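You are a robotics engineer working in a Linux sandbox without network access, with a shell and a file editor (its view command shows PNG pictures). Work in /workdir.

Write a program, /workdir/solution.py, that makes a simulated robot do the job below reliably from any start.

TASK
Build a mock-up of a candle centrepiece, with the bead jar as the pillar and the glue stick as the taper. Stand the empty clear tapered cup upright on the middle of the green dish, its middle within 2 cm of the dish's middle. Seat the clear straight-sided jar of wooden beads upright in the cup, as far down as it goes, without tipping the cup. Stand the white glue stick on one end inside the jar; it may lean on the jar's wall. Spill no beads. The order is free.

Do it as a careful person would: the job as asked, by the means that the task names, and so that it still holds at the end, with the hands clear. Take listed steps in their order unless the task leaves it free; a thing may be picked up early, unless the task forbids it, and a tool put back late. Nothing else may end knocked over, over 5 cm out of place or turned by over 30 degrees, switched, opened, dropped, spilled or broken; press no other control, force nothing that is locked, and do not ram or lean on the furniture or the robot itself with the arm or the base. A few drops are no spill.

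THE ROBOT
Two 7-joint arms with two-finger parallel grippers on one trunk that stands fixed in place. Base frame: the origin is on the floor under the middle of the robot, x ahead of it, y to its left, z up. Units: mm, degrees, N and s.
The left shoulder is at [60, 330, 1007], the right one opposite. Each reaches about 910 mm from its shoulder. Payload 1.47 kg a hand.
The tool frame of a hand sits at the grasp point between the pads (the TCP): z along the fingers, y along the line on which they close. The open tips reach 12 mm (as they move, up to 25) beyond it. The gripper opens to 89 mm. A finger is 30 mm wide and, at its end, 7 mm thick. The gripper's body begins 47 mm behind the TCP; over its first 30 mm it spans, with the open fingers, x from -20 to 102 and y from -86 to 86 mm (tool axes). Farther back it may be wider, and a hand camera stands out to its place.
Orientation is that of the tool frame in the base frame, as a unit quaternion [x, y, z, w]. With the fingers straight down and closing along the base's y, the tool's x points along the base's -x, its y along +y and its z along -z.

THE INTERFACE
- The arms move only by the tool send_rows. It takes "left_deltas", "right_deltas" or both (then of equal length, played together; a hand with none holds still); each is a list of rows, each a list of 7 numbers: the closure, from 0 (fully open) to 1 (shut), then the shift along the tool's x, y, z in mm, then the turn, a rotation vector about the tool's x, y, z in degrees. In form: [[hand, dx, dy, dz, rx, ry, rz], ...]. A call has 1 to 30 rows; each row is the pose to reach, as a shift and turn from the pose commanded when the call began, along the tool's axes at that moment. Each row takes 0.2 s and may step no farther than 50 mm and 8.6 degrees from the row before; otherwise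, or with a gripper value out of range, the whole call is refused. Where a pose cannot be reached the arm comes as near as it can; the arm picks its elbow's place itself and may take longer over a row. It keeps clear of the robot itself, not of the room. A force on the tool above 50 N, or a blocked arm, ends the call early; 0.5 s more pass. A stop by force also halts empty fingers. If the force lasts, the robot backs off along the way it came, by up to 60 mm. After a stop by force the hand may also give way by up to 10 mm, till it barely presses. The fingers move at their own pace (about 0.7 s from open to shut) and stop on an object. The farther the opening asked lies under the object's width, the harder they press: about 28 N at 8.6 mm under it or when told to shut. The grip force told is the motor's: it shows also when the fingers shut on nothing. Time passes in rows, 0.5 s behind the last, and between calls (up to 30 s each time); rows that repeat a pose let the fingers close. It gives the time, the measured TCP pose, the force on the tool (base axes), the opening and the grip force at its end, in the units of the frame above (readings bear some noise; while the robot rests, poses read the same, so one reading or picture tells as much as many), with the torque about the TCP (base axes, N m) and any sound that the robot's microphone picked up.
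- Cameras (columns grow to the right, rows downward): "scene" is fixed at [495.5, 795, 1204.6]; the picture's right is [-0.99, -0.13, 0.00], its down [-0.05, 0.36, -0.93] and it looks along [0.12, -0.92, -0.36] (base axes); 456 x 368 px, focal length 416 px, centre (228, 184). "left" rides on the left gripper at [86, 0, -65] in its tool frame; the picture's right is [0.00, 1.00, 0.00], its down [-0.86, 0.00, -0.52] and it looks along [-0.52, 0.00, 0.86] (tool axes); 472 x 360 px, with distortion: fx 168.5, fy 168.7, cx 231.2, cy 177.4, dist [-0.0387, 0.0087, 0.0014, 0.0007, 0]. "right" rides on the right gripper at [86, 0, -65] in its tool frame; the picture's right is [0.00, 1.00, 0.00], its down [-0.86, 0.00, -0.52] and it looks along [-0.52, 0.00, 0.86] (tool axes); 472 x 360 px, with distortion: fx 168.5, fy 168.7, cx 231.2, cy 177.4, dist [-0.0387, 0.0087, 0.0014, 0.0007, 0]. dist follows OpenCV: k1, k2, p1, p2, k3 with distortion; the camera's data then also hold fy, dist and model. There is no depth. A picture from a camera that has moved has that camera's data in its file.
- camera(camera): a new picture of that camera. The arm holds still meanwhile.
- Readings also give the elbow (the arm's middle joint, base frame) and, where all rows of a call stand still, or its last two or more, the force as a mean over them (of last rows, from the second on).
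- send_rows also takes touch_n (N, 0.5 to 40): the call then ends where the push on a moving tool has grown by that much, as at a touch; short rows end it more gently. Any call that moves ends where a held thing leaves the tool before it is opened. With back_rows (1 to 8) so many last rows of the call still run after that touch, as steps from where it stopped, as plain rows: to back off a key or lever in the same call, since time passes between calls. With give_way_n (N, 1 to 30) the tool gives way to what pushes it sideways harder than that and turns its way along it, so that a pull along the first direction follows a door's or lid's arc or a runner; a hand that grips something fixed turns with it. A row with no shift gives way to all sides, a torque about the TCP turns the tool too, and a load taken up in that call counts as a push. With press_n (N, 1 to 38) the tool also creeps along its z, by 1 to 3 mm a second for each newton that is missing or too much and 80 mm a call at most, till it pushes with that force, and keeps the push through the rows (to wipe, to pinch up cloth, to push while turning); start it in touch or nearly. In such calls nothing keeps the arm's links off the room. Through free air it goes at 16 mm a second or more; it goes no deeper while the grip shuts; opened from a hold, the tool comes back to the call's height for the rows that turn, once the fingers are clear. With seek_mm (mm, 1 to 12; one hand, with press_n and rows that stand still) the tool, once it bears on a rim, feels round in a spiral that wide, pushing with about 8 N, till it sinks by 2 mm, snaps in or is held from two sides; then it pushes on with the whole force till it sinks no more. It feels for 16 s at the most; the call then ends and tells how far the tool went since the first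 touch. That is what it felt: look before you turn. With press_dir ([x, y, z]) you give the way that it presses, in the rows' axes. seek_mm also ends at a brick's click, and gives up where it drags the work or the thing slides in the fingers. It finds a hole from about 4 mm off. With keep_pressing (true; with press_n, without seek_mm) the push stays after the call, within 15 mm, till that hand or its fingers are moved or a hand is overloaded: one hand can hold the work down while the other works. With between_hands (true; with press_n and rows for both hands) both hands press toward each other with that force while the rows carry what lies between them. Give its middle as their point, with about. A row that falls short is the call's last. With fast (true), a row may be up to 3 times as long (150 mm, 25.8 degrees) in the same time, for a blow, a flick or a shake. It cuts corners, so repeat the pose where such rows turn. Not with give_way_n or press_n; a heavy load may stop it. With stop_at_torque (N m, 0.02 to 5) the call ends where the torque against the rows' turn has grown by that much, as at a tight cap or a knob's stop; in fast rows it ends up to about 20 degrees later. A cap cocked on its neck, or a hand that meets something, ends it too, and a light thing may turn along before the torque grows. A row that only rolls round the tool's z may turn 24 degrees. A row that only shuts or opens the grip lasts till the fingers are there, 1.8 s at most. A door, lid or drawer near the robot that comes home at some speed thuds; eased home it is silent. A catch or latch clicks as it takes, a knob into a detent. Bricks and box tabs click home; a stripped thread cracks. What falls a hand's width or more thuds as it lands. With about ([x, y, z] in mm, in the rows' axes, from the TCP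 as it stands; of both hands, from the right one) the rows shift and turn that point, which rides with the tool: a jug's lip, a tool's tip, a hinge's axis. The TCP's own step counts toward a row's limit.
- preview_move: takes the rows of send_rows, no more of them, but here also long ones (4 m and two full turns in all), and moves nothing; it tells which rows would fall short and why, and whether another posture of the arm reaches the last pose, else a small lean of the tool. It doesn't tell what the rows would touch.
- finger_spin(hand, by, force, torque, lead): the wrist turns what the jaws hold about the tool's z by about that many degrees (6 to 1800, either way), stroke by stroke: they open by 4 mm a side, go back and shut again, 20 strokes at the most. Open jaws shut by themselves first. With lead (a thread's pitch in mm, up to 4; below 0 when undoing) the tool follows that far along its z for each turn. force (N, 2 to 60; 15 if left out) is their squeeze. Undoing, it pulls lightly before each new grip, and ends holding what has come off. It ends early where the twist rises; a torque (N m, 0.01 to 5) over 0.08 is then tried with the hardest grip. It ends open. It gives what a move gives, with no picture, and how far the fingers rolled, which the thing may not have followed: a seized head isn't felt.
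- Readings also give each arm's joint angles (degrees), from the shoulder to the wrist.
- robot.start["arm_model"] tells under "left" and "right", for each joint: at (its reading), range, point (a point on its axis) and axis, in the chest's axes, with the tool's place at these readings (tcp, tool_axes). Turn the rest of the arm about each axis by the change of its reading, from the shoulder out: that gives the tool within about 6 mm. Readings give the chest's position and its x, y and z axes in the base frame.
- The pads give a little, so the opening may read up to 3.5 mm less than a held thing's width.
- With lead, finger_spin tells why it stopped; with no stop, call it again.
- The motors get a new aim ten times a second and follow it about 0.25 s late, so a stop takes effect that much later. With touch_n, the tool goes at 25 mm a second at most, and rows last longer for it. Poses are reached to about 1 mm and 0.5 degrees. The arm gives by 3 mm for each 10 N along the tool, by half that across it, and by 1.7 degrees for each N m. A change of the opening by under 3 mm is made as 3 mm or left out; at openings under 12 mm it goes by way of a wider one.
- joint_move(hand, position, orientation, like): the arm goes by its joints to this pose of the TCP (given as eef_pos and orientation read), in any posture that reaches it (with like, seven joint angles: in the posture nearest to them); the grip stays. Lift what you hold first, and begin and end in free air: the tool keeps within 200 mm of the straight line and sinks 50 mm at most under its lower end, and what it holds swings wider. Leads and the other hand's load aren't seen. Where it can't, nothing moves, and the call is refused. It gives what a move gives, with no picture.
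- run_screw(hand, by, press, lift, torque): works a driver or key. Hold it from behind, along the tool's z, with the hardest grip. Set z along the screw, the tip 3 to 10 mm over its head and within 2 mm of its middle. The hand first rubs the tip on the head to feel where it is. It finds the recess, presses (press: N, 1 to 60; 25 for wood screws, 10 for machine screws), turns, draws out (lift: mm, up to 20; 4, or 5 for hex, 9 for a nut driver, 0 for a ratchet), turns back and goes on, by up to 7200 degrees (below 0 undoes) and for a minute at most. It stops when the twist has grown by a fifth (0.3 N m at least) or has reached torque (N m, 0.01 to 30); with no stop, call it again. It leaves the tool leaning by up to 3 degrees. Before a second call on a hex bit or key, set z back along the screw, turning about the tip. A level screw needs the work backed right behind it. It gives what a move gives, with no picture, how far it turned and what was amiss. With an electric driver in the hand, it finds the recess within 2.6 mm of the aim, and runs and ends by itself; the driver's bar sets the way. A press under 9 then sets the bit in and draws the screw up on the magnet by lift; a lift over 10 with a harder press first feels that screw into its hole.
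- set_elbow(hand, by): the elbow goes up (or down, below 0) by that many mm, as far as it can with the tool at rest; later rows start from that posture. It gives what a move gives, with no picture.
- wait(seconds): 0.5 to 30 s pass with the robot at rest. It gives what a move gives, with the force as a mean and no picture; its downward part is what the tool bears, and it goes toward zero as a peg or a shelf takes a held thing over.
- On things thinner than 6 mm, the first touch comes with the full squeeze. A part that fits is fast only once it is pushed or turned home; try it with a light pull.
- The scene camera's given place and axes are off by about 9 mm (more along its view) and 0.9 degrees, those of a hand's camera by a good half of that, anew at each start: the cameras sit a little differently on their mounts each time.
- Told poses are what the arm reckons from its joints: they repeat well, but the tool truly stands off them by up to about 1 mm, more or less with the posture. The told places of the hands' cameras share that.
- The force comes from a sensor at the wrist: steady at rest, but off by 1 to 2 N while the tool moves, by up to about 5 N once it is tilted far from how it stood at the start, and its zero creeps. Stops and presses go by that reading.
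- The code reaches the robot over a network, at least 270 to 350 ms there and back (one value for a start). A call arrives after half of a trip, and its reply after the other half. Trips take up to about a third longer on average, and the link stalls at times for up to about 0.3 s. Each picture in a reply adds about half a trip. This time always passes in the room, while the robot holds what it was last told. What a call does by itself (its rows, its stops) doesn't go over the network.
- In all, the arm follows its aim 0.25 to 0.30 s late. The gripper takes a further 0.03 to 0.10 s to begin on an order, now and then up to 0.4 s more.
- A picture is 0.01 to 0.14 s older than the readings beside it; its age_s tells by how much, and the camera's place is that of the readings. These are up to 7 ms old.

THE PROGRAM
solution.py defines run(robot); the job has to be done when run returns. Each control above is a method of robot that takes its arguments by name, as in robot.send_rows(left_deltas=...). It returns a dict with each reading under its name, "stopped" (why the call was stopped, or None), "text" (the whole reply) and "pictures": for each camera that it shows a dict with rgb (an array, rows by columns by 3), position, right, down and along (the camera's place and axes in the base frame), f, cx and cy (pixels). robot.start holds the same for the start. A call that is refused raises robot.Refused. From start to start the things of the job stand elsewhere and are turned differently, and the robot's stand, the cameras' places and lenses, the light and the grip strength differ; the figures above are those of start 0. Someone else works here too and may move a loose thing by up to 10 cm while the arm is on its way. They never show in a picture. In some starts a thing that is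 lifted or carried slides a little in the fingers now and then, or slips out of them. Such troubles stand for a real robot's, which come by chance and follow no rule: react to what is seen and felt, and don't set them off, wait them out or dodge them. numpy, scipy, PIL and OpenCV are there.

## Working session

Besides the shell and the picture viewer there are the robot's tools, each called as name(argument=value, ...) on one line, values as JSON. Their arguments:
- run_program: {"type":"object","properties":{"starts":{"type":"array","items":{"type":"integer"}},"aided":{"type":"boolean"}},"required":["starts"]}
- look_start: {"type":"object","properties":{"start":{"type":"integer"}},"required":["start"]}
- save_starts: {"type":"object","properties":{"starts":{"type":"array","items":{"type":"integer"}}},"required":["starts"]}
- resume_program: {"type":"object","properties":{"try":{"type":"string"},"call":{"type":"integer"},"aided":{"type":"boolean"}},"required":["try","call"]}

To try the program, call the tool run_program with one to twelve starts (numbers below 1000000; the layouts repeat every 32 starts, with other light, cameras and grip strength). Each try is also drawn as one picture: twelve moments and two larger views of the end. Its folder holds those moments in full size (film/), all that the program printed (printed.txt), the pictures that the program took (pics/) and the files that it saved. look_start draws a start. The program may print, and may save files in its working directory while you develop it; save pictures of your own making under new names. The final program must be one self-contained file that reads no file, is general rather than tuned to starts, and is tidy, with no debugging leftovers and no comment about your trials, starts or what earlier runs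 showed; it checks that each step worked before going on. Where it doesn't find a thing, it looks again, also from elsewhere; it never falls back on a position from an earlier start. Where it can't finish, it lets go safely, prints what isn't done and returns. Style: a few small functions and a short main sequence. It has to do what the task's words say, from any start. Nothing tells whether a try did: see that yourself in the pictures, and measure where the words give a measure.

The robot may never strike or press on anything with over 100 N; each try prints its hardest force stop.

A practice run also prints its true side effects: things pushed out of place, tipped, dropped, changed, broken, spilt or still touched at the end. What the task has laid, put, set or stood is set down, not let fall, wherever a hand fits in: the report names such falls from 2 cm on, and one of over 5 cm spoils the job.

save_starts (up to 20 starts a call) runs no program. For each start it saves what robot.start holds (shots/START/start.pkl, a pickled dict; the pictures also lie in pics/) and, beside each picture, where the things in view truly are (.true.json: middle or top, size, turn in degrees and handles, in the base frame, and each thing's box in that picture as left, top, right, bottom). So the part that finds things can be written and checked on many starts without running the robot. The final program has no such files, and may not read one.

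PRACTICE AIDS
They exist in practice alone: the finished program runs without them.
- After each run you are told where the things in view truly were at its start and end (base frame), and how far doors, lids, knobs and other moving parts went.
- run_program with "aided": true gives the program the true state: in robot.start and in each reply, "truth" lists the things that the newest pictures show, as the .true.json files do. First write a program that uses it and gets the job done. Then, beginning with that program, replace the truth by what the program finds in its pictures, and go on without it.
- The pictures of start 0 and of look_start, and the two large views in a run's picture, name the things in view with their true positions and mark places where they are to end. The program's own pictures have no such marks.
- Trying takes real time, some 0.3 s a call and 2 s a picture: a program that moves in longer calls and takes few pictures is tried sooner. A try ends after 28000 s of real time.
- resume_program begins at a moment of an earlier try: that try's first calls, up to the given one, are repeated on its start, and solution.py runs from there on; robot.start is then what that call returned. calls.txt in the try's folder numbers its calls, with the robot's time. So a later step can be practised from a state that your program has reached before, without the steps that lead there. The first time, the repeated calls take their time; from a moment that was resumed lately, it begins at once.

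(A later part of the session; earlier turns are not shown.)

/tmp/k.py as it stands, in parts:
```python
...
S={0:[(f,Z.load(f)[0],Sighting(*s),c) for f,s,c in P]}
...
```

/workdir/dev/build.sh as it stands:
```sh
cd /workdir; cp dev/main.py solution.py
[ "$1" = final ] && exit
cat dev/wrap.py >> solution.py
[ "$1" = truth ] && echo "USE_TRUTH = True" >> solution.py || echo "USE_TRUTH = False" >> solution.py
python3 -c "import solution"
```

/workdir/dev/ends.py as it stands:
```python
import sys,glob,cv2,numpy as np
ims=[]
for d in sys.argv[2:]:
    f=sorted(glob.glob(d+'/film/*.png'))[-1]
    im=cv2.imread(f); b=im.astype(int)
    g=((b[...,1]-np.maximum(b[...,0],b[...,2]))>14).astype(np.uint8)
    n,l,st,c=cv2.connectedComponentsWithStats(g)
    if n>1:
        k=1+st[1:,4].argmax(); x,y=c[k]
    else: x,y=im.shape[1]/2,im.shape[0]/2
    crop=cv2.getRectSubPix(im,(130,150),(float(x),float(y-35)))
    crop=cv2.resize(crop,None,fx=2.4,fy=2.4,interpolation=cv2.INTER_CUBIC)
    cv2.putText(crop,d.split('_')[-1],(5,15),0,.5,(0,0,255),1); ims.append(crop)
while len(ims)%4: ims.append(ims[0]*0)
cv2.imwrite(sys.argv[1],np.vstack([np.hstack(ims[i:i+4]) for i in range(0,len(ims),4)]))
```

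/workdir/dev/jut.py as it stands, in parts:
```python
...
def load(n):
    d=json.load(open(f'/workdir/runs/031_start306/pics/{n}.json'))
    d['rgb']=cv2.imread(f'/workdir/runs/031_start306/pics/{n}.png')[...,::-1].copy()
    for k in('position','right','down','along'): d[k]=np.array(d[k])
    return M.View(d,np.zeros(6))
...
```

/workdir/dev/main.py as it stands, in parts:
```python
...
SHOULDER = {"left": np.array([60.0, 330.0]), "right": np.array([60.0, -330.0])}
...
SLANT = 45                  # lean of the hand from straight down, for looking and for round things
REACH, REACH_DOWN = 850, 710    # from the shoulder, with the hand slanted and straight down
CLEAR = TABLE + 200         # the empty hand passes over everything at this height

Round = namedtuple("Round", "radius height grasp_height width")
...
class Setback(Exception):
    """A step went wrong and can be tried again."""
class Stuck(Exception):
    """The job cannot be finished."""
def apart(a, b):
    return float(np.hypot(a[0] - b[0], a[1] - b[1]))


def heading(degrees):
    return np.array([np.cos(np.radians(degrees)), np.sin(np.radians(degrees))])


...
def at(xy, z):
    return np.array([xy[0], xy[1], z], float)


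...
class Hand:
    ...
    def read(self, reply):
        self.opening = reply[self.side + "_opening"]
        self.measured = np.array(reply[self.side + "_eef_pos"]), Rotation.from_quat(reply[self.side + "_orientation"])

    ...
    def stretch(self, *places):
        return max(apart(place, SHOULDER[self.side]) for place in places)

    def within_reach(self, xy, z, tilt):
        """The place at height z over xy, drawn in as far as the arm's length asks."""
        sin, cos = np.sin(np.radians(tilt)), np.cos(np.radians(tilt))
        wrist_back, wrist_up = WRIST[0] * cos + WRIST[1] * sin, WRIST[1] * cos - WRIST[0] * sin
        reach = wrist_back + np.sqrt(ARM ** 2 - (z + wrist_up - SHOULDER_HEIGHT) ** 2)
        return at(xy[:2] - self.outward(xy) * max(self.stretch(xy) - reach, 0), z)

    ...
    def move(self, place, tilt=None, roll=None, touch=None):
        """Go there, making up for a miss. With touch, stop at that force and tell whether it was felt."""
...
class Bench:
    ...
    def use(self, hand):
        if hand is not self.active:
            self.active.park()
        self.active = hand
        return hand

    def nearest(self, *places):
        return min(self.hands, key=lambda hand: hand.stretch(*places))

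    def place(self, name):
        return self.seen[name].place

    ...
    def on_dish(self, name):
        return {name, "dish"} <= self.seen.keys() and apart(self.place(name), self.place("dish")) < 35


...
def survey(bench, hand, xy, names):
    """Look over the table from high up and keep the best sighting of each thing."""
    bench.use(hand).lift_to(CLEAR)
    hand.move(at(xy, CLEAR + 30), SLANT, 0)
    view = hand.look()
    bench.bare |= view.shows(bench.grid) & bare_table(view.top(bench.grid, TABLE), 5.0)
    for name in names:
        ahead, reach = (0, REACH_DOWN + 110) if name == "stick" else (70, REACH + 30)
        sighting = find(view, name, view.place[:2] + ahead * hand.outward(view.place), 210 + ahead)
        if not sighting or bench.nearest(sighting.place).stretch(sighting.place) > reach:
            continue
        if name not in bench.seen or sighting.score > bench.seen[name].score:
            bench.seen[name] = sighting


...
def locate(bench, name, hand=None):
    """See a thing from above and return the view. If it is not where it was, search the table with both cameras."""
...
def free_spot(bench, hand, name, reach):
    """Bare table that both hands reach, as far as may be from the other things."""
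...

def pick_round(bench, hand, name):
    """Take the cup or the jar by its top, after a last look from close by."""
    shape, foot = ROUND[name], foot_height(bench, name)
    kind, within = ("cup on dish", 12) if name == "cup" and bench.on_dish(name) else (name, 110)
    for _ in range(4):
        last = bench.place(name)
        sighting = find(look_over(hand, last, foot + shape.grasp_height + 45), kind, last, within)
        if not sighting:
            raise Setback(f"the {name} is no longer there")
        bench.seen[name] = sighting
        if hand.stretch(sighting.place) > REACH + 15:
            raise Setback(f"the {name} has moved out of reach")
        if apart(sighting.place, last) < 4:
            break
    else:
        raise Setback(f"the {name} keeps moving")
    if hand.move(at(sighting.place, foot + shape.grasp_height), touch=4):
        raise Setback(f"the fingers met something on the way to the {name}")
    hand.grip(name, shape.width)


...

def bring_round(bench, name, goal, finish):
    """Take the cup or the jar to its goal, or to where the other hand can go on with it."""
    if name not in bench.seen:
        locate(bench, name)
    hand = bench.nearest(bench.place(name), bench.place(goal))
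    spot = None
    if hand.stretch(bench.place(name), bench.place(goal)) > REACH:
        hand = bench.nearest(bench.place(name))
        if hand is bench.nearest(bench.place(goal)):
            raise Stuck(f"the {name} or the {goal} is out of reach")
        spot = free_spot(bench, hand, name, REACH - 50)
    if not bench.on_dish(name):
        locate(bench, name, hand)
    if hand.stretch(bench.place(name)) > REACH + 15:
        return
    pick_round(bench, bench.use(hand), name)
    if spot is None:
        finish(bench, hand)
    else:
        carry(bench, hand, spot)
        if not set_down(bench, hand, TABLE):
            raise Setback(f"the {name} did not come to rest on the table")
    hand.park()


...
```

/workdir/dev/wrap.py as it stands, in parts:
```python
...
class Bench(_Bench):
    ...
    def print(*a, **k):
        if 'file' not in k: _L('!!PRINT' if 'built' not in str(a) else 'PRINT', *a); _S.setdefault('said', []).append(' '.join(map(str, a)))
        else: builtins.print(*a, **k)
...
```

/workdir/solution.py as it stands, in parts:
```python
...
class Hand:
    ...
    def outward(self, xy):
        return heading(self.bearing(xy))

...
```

```bash
cd /workdir; python3 - <<'EOF'
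p='dev/main.py'
s=open(p).read()
def rep(a,b):
    global s
    assert s.count(a)==1,a
    s=s.replace(a,b)
rep('''REACH, REACH_DOWN = 850, 710    # from the shoulder, with the hand slanted and straight down
''','''REACH, REACH_DOWN = 850, 710    # from the shoulder, with the hand slanted and straight down
REACH_FAR = 903             # with a flatter hand and the fingertips, only to bring a round thing nearer
''')
rep('''(70, REACH + 30)
''','''(70, REACH_FAR)
''')
rep('''def pick_round(bench, hand, name):
''','''def pick_round(bench, hand, name, reach):
''')
rep('''        if hand.stretch(sighting.place) > REACH + 15:
            raise Setback(f"the {name} has moved out of reach")
''','''        if hand.stretch(sighting.place) > reach:
            raise Setback(f"the {name} has moved farther off")
''')
rep('''    if hand.move(at(sighting.place, foot + shape.grasp_height), touch=4):
''','''    tilt = SLANT + np.clip(hand.stretch(sighting.place) - REACH - 15, 0, 12)
    if hand.move(hand.within_reach(sighting.place, foot + shape.grasp_height, tilt), tilt, touch=4):
''')
a=s[s.index('def bring_round('):s.index('    if spot is None:\n        finish')]
rep(a,'''def bring_round(bench, name, goal, finish):
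    """Take the cup or the jar to its goal, or to where a hand can go on with it."""
    if name not in bench.seen:
        locate(bench, name)
    here, there = bench.place(name), bench.place(goal)
    hand, spot, reach = bench.nearest(here, there), None, REACH + 15
    if hand.stretch(here, there) > REACH:
        hand, reach = bench.nearest(here), REACH_FAR
        if hand.stretch(here) > reach or bench.nearest(there).stretch(there) > REACH:
            raise Stuck(f"the {name} or the {goal} is out of reach")
        spot = free_spot(bench, hand, name, REACH - 50)
    if not bench.on_dish(name):
        locate(bench, name, hand)
    if hand.stretch(bench.place(name)) > reach:
        return
    pick_round(bench, bench.use(hand), name, reach)
''')
open(p,'w').write(s)
EOF
bash dev/build.sh dev; sed -n 26,48p runs/033_start312/calls.txt | awk '{printf "%s:%s:%s ", $1,$2,substr($4,1,3)}'
```

```text
26:66.3:sen 27:66.6:cam 28:68.4:sen 29:68.7:cam 30:70.4:sen 31:74.5:sen 32:75.6:joi 33:80.2:sen 34:80.5:cam 35:81.0:cam 36:83.1:sen 37:83.4:cam 38:86.2:sen 39:86.5:cam 40:89.3:sen 41:89.6:cam 42:91.8:sen 43:92.1:cam 44:95.0:sen 45:95.3:cam 46:98.0:sen 47:98.3:cam 48:100.6:sen 
```

resume_program(try="033_start312", call=234, aided=true)

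```text
start 312: the program ran to its end; ended at 601 s after 127 calls; force stops 0; side effects: none; picture: runs/034_start312/film.png
truly, at the start (base frame, mm): rinsing cup middle [837.0, -118.0, 805.0], turned 116.0 degrees; green dish middle [750.0, 70.0, 773.0], turned -106.0 degrees; bead jar middle [800.0, -319.0, 803.0], turned 157.0 degrees; glue stick middle [680.0, -150.0, 765.0], turned 0.0 degrees
truly, at the end (base frame, mm): rinsing cup middle [750.0, 71.0, 809.0], turned 129.0 degrees; green dish middle [750.0, 70.0, 773.0], turned -106.0 degrees; bead jar middle [750.0, 72.0, 843.0], turned -174.0 degrees; glue stick middle [737.0, 82.0, 859.0], turned 61.0 degrees
truly, parts that move: glue gun switch slides from 0 (shut) to 10 (open) mm: 0 at the start, 0 to 0 on the way, 0 at the end; glue gun trigger slides from 0 (shut) to 14 (open) mm: -0 at the start, -0 to -0 on the way, -0 at the end
The centrepiece is built.
```

```bash
cd /workdir && grep -E "pick_round|carry|set_down" runs/034_start312/log.txt | grep -v " pic " | head -8 | sed -e 's#/bring_round##' | cut -c1-200; python3 - <<'EOF'
s=open('/workdir/solution.py').read()
a='''    if hand.move(hand.within_reach(sighting.place, foot + shape.grasp_height, tilt), tilt, touch=4):
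'''
assert a in s
s=s.replace(a,'''    short = 22 if tilt > SLANT else 0
    tilt = 57 if short else tilt
    if hand.move(at(sighting.place - short * hand.outward(sighting.place), foot + shape.grasp_height), tilt, touch=4):
''')
open('/workdir/solution.py','w').write(s)
EOF
```

```text
 416.9 #40 r move/look_over/pick_round [851.1 -89.3 879.3] o 89.0 F [0.4, 0.5, 0.3] q [ 13  56   5  68 -11  12   7]  
 421.1 #42 r move/pick_round [894.2 -76.2 834.8] o 89.0 F [0.1, 0.1, 0.1] q [ 14  75   5  46 -11   8   6]  
 422.3 #43 r jaws/grip/pick_round [894.2 -76.2 835. ] o 82.9 F [0.0, 0.0, 0.4] q [ 14  75   5  46 -11   8   6]  
 423.7 #44 r move/lift_to/carry [894.3 -76.1 883.4] o 82.9 F [0.3, 0.2, -0.2] q [ 14  68   5  49 -10  10   6]  rel [-22.2   0.5  19.4] tilt 0
 428.4 #45 r move/carry [681.  175.7 882.8] o 82.9 F [0.4, -0.1, -0.4] q [ 38  50   0  83 -13  -5  12]  rel [-22.9   0.4  19.1] tilt 0
 431.6 #46 r move/set_down [681.2 175.5 835.5] o 82.9 F [0.3, -0.1, 1.0] q [ 39  56  -2  82 -12 -10  13] stopped in row 4 (right hand): the force on the tool changed by as muc rel [-23.    0.7  20.2] 
 432.8 #47 r jaws/set_down [681.  175.5 835. ] o 89.0 F [0.2, 0.1, 0.1] q [ 39  56  -2  82 -12 -10  13]  
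 434.4 #48 r move/set_down [643.7 145.7 872.2] o 89.0 F [0.5, -0.1, -0.2] q [ 41  43  -4  98 -12 -14  13]  
```

resume_program(try="033_start312", call=234, aided=true)

```text
start 312: the program ran to its end; ended at 603 s after 137 calls; force stops 0; side effects: none; picture: runs/035_start312/film.png
truly, at the start (base frame, mm): rinsing cup middle [837.0, -118.0, 805.0], turned 116.0 degrees; green dish middle [750.0, 70.0, 773.0], turned -106.0 degrees; bead jar middle [800.0, -319.0, 803.0], turned 157.0 degrees; glue stick middle [680.0, -150.0, 765.0], turned 0.0 degrees
truly, at the end (base frame, mm): rinsing cup middle [750.0, 70.0, 809.0], turned 128.0 degrees; green dish middle [750.0, 70.0, 773.0], turned -106.0 degrees; bead jar middle [750.0, 70.0, 843.0], turned -174.0 degrees; glue stick middle [765.0, 63.0, 860.0], turned 59.0 degrees
truly, parts that move: glue gun switch slides from 0 (shut) to 10 (open) mm: 0 at the start, 0 to 0 on the way, 0 at the end; glue gun trigger slides from 0 (shut) to 14 (open) mm: -0 at the start, -0 to -0 on the way, -0 at the end
The centrepiece is built.
```

```bash
cd /workdir && grep -E "pick_round|carry|set_down|!!|find cup" runs/035_start312/log.txt | grep -v " pic " | sed -n 5,22p | sed -e 's#/bring_round##' -e 's/ q \[[^]]*\]//' | cut -c1-190
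```

```text
 399.8     find cup w140: ([893.6, -75.5], 0, 0.85) err [-2.4 -0.5]
 401.9     find cup w140: ([894.6, -76.0], 0, 0.89) err [-1.4 -1. ]
 413.4     find cup w140: ([895.0, -76.0], 0, 0.92) err [-1. -1.]
 415.5 #43 r move/look_over/pick_round [853.  -89.5 880.3] o 89.0 F [0.2, 0.1, 0.4]  
 415.5     find cup w110: ([895.0, -75.5], 0, 0.91) err [-1.  -0.5]
 419.5 #46 r move/pick_round [873.9 -81.2 835.3] o 89.0 F [0.4, 0.1, 0.1]  
 421.3 #47 r jaws/grip/pick_round [873.8 -80.8 836.4] o 81.3 F [-0.4, 0.2, 2.9]  
 422.8 #48 r move/lift_to/carry [873.7 -81.5 883. ] o 81.3 F [0.8, 0.0, 0.0]  rel [-13.6   1.2  36.1] tilt 0
 427.4 #49 r move/carry [680.3 175.8 882.9] o 81.3 F [0.6, 0.0, -0.3]  rel [-13.9   0.6  37.1] tilt 0
 430.6 #50 r move/set_down [680.2 175.7 836.4] o 81.3 F [0.6, 0.1, 0.5] stopped in row 4 (right hand): the force on the tool changed by as muc rel [-13.8   0.8  36.8] tilt 0
 431.8 #51 r jaws/set_down [680.2 175.7 836.6] o 89.0 F [0.6, 0.0, 0.3]  
 433.2 #52 r move/set_down [640.8 143.4 868.5] o 89.0 F [0.4, 0.1, -0.1]  
 455.7     find cup w140: ([699.8, 191.2], 0, 0.75) err [1.8 1.2]
 457.5     find cup w140: ([700.2, 190.6], 0, 0.8) err [2.2 0.6]
 459.6 #65 l move/look_over/pick_round [656.7 199.9 880.2] o 89.0 F [0.0, -0.5, 0.1]  
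 459.6     find cup w110: ([700.3, 190.6], 0, 0.8) err [2.3 0.6]
 463.6 #67 l move/pick_round [700.3 191.  834.5] o 89.0 F [-0.1, -0.2, 0.1]  
 464.8 #68 l jaws/grip/pick_round [700.1 190.9 834.7] o 82.9 F [-0.2, -0.3, 0.1]  
```

```bash
cd /workdir && cp dev/main_033.py solution.py && python3 - <<'EOF'
import glob,re,json,numpy as np,pickle,os
out=[]
for f in sorted(glob.glob('runs/0*/log.txt')):
    d=os.path.dirname(f)
    for l in open(f):
        m=re.search(r'!!MOVED (\w+) (\[.*?\]) -> (\[.*?\]).* (\S+)$',l)
        if not m: continue
        a,b=np.array(eval(m[2])),np.array(eval(m[3]))
        if np.linalg.norm(a-b)<45 or abs(a[2]-b[2])>3 or not re.search('look_over|pick_',m[4]): continue
        n=int(d.split('start')[1])%32; T={}
        for g in glob.glob(f'shots/{n}/pics/*.true.json'):
            j=json.load(open(g)); j=j if isinstance(j,list) else j.get('things',j.get('truth',[]))
            for t in j: T[t['name']]=np.array(t.get('centre') or t.get('middle'))
        dist={k:np.linalg.norm(v[:2]-b[:2]) for k,v in T.items() if k in('bead jar','green dish','white dish','blue dish')}
        st=min(np.hypot(b[0]-60,b[1]-s) for s in(330,-330))
        out.append((m[1],round(np.linalg.norm(a-b)),round(dist.get('bead jar',999)),round(dist.get('green dish',999)),round(min(dist.get('white dish',999),dist.get('blue dish',999))),round(st)))
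for k in ('cup','stick','jar','dish'):
    x=np.array([o[1:] for o in out if o[0]==k])
    if len(x): print(k,len(x),'move',x[:,0].min(),x[:,0].max(),'to jar',np.sort(x[:,1])[:6],'to dish',np.sort(x[:,2])[:6],'to other dishes',np.sort(x[:,3])[:4],'stretch',np.sort(x[:,4])[-4:])
EOF
```

```text
cup 28 move 53 85 to jar [102 108 150 153 162 169] to dish [113 121 129 151 157 168] to other dishes [999 999 999 999] stretch [766 776 789 863]
stick 11 move 45 89 to jar [102 115 130 143 147 181] to dish [227 311 340 447 450 466] to other dishes [999 999 999 999] stretch [609 662 676 710]
```

```bash
cd /workdir && cat > /tmp/t.py <<'EOF'
import sys,glob,json,numpy as np
sys.path.insert(0,'dev'); import main as M
rng=np.random.default_rng(0); tot=[]; both=[]
def hit(sh,c,j):
    o=(c-sh)/np.linalg.norm(c-sh); d=j-c; a,l=d@o,abs(d@[-o[1],o[0]])
    return np.hypot(max(-32-a,0,a-20),max(44-l,0,l-60))<34+3
for n in range(32):
    T={}
    for g in glob.glob(f'shots/{n}/pics/*.true.json'):
        j=json.load(open(g)); j=j if isinstance(j,list) else j.get('things',j.get('truth',[]))
        for t in j: T[t['name']]=np.array(t.get('centre') or t.get('middle'))[:2]
    if not {'rinsing cup','bead jar','green dish'}<=T.keys(): continue
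    c0,j,di=T['rinsing cup'],T['bead jar'],T['green dish']; k=b=m=0
    for _ in range(2000):
        c=c0+rng.uniform(50,95)*M.heading(rng.uniform(0,360))
        if M.apart(c,j)<80 or M.apart(c,di)<108: continue
        m+=1; S=sorted(M.SHOULDER.values(),key=lambda s:max(M.apart(c,s),M.apart(di,s)))
        if hit(S[0],c,j): k+=1; b+=hit(S[1],c,j) or M.apart(c,S[1])>900
    tot.append(k/m); both.append(b/m)
print(len(tot),np.mean(tot),np.mean(both),np.round(sorted(tot)[-6:],3))
EOF
python3 /tmp/t.py
```

```text
32 0.015360262693898508 0.007719617955935726 [0.025 0.027 0.033 0.076 0.109 0.14 ]
```

```bash
cd /workdir && awk 'length>120{print FILENAME": "FNR": "length}' dev/main.py; cp dev/main.py dev/main_036.py && bash dev/build.sh final && python3 -c "import solution; print('ok')" && cmp solution.py dev/main.py
```

```text
ok
```

run_program(starts=[324,325,326,327,328,329,330,331,332,333,334,335], aided=false)

```text
start 324: the program ran to its end; ended at 241 s after 123 calls; force stops 0; side effects: none; picture: runs/036_start324/film.png
truly, at the start (base frame, mm): rinsing cup middle [678.0, 81.0, 805.0], turned 17.0 degrees; green dish middle [637.0, 241.0, 773.0], turned 77.0 degrees; bead jar middle [800.0, -354.0, 803.0], turned -158.0 degrees; glue stick middle [630.0, -200.0, 765.0], turned 0.0 degrees
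truly, at the end (base frame, mm): rinsing cup middle [637.0, 241.0, 809.0], turned 29.0 degrees; green dish middle [637.0, 241.0, 773.0], turned 77.0 degrees; bead jar middle [637.0, 241.0, 844.0], turned -111.0 degrees; glue stick middle [630.0, 255.0, 860.0], turned 41.0 degrees
truly, parts that move: glue gun switch slides from 0 (shut) to 10 (open) mm: 0 at the start, 0 to 0 on the way, 0 at the end; glue gun trigger slides from 0 (shut) to 14 (open) mm: -0 at the start, -0 to -0 on the way, -0 at the end
The centrepiece is built.

start 325: the program ran to its end; ended at 235 s after 103 calls; force stops 0; side effects: none; picture: runs/036_start325/film.png
truly, at the start (base frame, mm): rinsing cup middle [757.0, -25.0, 805.0], turned -75.0 degrees; green dish middle [669.0, 187.0, 773.0], turned 15.0 degrees; bead jar middle [632.0, -25.0, 803.0], turned -160.0 degrees; glue stick middle [630.0, -200.0, 765.0], turned 0.0 degrees
truly, at the end (base frame, mm): rinsing cup middle [673.0, 190.0, 809.0], turned -58.0 degrees; green dish middle [669.0, 187.0, 773.0], turned 15.0 degrees; bead jar middle [672.0, 190.0, 843.0], turned -166.0 degrees; glue stick middle [662.0, 205.0, 859.0], turned 29.0 degrees
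The centrepiece is built.

start 326: the program ran to its end; ended at 369 s after 206 calls; force stops 0; side effects: none; picture: runs/036_start326/film.png
truly, at the start (base frame, mm): rinsing cup middle [712.0, 45.0, 805.0], turned 100.0 degrees; green dish middle [729.0, 330.0, 773.0], turned -48.0 degrees; bead jar middle [621.0, -69.0, 803.0], turned -133.0 degrees; glue stick middle [630.0, -200.0, 765.0], turned 0.0 degrees
truly, at the end (base frame, mm): rinsing cup middle [732.0, 331.0, 809.0], turned 124.0 degrees; green dish middle [729.0, 330.0, 773.0], turned -48.0 degrees; bead jar middle [732.0, 331.0, 843.0], turned -117.0 degrees; glue stick middle [742.0, 321.0, 858.0], turned 22.0 degrees
Trying again: the stick slipped out of the fingers.
The centrepiece is built.

start 327: the program ran to its end; ended at 258 s after 112 calls; force stops 0; side effects: none; picture: runs/036_start327/film.png
truly, at the start (base frame, mm): rinsing cup middle [726.0, 37.0, 805.0], turned -81.0 degrees; green dish middle [678.0, 191.0, 773.0], turned 84.0 degrees; bead jar middle [798.0, -312.0, 803.0], turned -113.0 degrees; glue stick middle [680.0, -150.0, 765.0], turned 0.0 degrees
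truly, at the end (base frame, mm): rinsing cup middle [679.0, 192.0, 809.0], turned -70.0 degrees; green dish middle [678.0, 191.0, 773.0], turned 84.0 degrees; bead jar middle [680.0, 193.0, 842.0], turned -74.0 degrees; glue stick middle [697.0, 200.0, 858.0], turned 57.0 degrees
truly, parts that move: glue gun switch slides from 0 (shut) to 10 (open) mm: 0 at the start, 0 to 0 on the way, 0 at the end; glue gun trigger slides from 0 (shut) to 14 (open) mm: -0 at the start, -0 to -0 on the way, -0 at the end
Trying again: the fingers did not shut on the stick.
The centrepiece is built.

start 328: the program ran to its end; ended at 365 s after 151 calls; force stops 0; side effects: none; picture: runs/036_start328/film.png
truly, at the start (base frame, mm): rinsing cup middle [721.0, 43.0, 805.0], turned 162.0 degrees; green dish middle [689.0, 259.0, 773.0], turned 76.0 degrees; bead jar middle [828.0, -176.0, 803.0], turned 109.0 degrees; glue stick middle [680.0, -150.0, 765.0], turned 0.0 degrees
truly, at the end (base frame, mm): rinsing cup middle [688.0, 260.0, 809.0], turned 179.0 degrees; green dish middle [689.0, 259.0, 773.0], turned 76.0 degrees; bead jar middle [688.0, 260.0, 843.0], turned 124.0 degrees; glue stick middle [695.0, 246.0, 859.0], turned 38.0 degrees
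The centrepiece is built.

start 329: the program ran to its end; ended at 299 s after 130 calls; force stops 0; side effects: none; picture: runs/036_start329/film.png
truly, at the start (base frame, mm): rinsing cup middle [715.0, -22.0, 805.0], turned -91.0 degrees; green dish middle [696.0, 166.0, 773.0], turned -169.0 degrees; bead jar middle [754.0, -345.0, 803.0], turned 108.0 degrees; glue stick middle [580.0, -200.0, 765.0], turned 0.0 degrees
truly, at the end (base frame, mm): rinsing cup middle [701.0, 169.0, 809.0], turned -77.0 degrees; green dish middle [696.0, 166.0, 773.0], turned -169.0 degrees; bead jar middle [700.0, 168.0, 844.0], turned 141.0 degrees; glue stick middle [684.0, 163.0, 859.0], turned 15.0 degrees
Trying again: the stick has shifted lengthwise.
The centrepiece is built.

start 330: the program ran to its end; ended at 283 s after 113 calls; force stops 0; side effects: none; picture: runs/036_start330/film.png
truly, at the start (base frame, mm): rinsing cup middle [770.0, -71.0, 805.0], turned -10.0 degrees; green dish middle [723.0, 161.0, 773.0], turned 98.0 degrees; bead jar middle [817.0, -282.0, 803.0], turned -22.0 degrees; glue stick middle [680.0, -250.0, 765.0], turned 0.0 degrees
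truly, at the end (base frame, mm): rinsing cup middle [723.0, 164.0, 809.0], turned 5.0 degrees; green dish middle [723.0, 161.0, 773.0], turned 98.0 degrees; bead jar middle [723.0, 164.0, 843.0], turned 10.0 degrees; glue stick middle [715.0, 147.0, 859.0], turned 52.0 degrees
Trying again: the fingers did not shut on the stick.
The centrepiece is built.

start 331: the program ran to its end; ended at 237 s after 113 calls; force stops 0; side effects: none; picture: runs/036_start331/film.png
truly, at the start (base frame, mm): rinsing cup middle [565.0, -35.0, 805.0], turned -171.0 degrees; green dish middle [580.0, 394.0, 773.0], turned -167.0 degrees; bead jar middle [701.0, -82.0, 803.0], turned 132.0 degrees; glue stick middle [580.0, -200.0, 765.0], turned 0.0 degrees
truly, at the end (base frame, mm): rinsing cup middle [582.0, 395.0, 809.0], turned -127.0 degrees; green dish middle [580.0, 394.0, 773.0], turned -167.0 degrees; bead jar middle [582.0, 395.0, 843.0], turned 147.0 degrees; glue stick middle [565.0, 396.0, 858.0], turned -19.0 degrees
The centrepiece is built.

start 332: the program ran to its end; ended at 430 s after 187 calls; force stops 0; side effects: none; picture: runs/036_start332/film.png
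truly, at the start (base frame, mm): rinsing cup middle [723.0, 107.0, 805.0], turned 2.0 degrees; green dish middle [681.0, 287.0, 773.0], turned -108.0 degrees; bead jar middle [805.0, -127.0, 803.0], turned 79.0 degrees; glue stick middle [630.0, -150.0, 765.0], turned 0.0 degrees
truly, at the end (base frame, mm): rinsing cup middle [680.0, 287.0, 809.0], turned 18.0 degrees; green dish middle [681.0, 287.0, 773.0], turned -108.0 degrees; bead jar middle [680.0, 287.0, 843.0], turned 97.0 degrees; glue stick middle [681.0, 271.0, 859.0], turned -80.0 degrees
Trying again: the fingers did not shut on the stick.
The centrepiece is built.

start 333: the program ran to its end; ended at 337 s after 144 calls; force stops 0; side effects: none; picture: runs/036_start333/film.png
truly, at the start (base frame, mm): rinsing cup middle [715.0, -17.0, 805.0], turned -174.0 degrees; green dish middle [739.0, 279.0, 773.0], turned -123.0 degrees; bead jar middle [723.0, -185.0, 803.0], turned -174.0 degrees; glue stick middle [630.0, -200.0, 765.0], turned 0.0 degrees
truly, at the end (base frame, mm): rinsing cup middle [738.0, 281.0, 809.0], turned -131.0 degrees; green dish middle [739.0, 279.0, 773.0], turned -123.0 degrees; bead jar middle [738.0, 281.0, 843.0], turned -155.0 degrees; glue stick middle [723.0, 274.0, 858.0], turned 23.0 degrees
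Trying again: the cup is no longer there.
Trying again: the stick slipped out of the fingers.
The centrepiece is built.

start 334: the program ran to its end; ended at 254 s after 113 calls; force stops 0; side effects: none; picture: runs/036_start334/film.png
truly, at the start (base frame, mm): rinsing cup middle [621.0, 55.0, 805.0], turned -75.0 degrees; green dish middle [691.0, 206.0, 773.0], turned 63.0 degrees; bead jar middle [767.0, -273.0, 803.0], turned 24.0 degrees; glue stick middle [630.0, -200.0, 765.0], turned 0.0 degrees
truly, at the end (base frame, mm): rinsing cup middle [695.0, 205.0, 809.0], turned -61.0 degrees; green dish middle [691.0, 206.0, 773.0], turned 63.0 degrees; bead jar middle [696.0, 206.0, 842.0], turned 70.0 degrees; glue stick middle [691.0, 193.0, 859.0], turned 16.0 degrees
Trying again: the jar slipped out of the fingers.
The centrepiece is built.

start 335: the program ran to its end; ended at 225 s after 96 calls; force stops 0; side effects: none; picture: runs/036_start335/film.png
truly, at the start (base frame, mm): rinsing cup middle [684.0, 4.0, 805.0], turned 44.0 degrees; green dish middle [700.0, 208.0, 773.0], turned -137.0 degrees; bead jar middle [768.0, -351.0, 803.0], turned 127.0 degrees; glue stick middle [630.0, -250.0, 765.0], turned 0.0 degrees
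truly, at the end (base frame, mm): rinsing cup middle [702.0, 210.0, 809.0], turned 61.0 degrees; green dish middle [700.0, 208.0, 773.0], turned -137.0 degrees; bead jar middle [702.0, 210.0, 843.0], turned 168.0 degrees; glue stick middle [690.0, 196.0, 859.0], turned 25.0 degrees
The centrepiece is built.
```

```bash
cd /workdir && cmp solution.py dev/main.py && wc -l solution.py && ls runs | tail -20 && python3 dev/ends.py /tmp/e.png runs/036_start*
```

```text
968 solution.py
033_start318
033_start319
033_start320
033_start321
033_start322
033_start323
034_start312
035_start312
036_start324
036_start325
036_start326
036_start327
036_start328
036_start329
036_start330
036_start331
036_start332
036_start333
036_start334
036_start335
```

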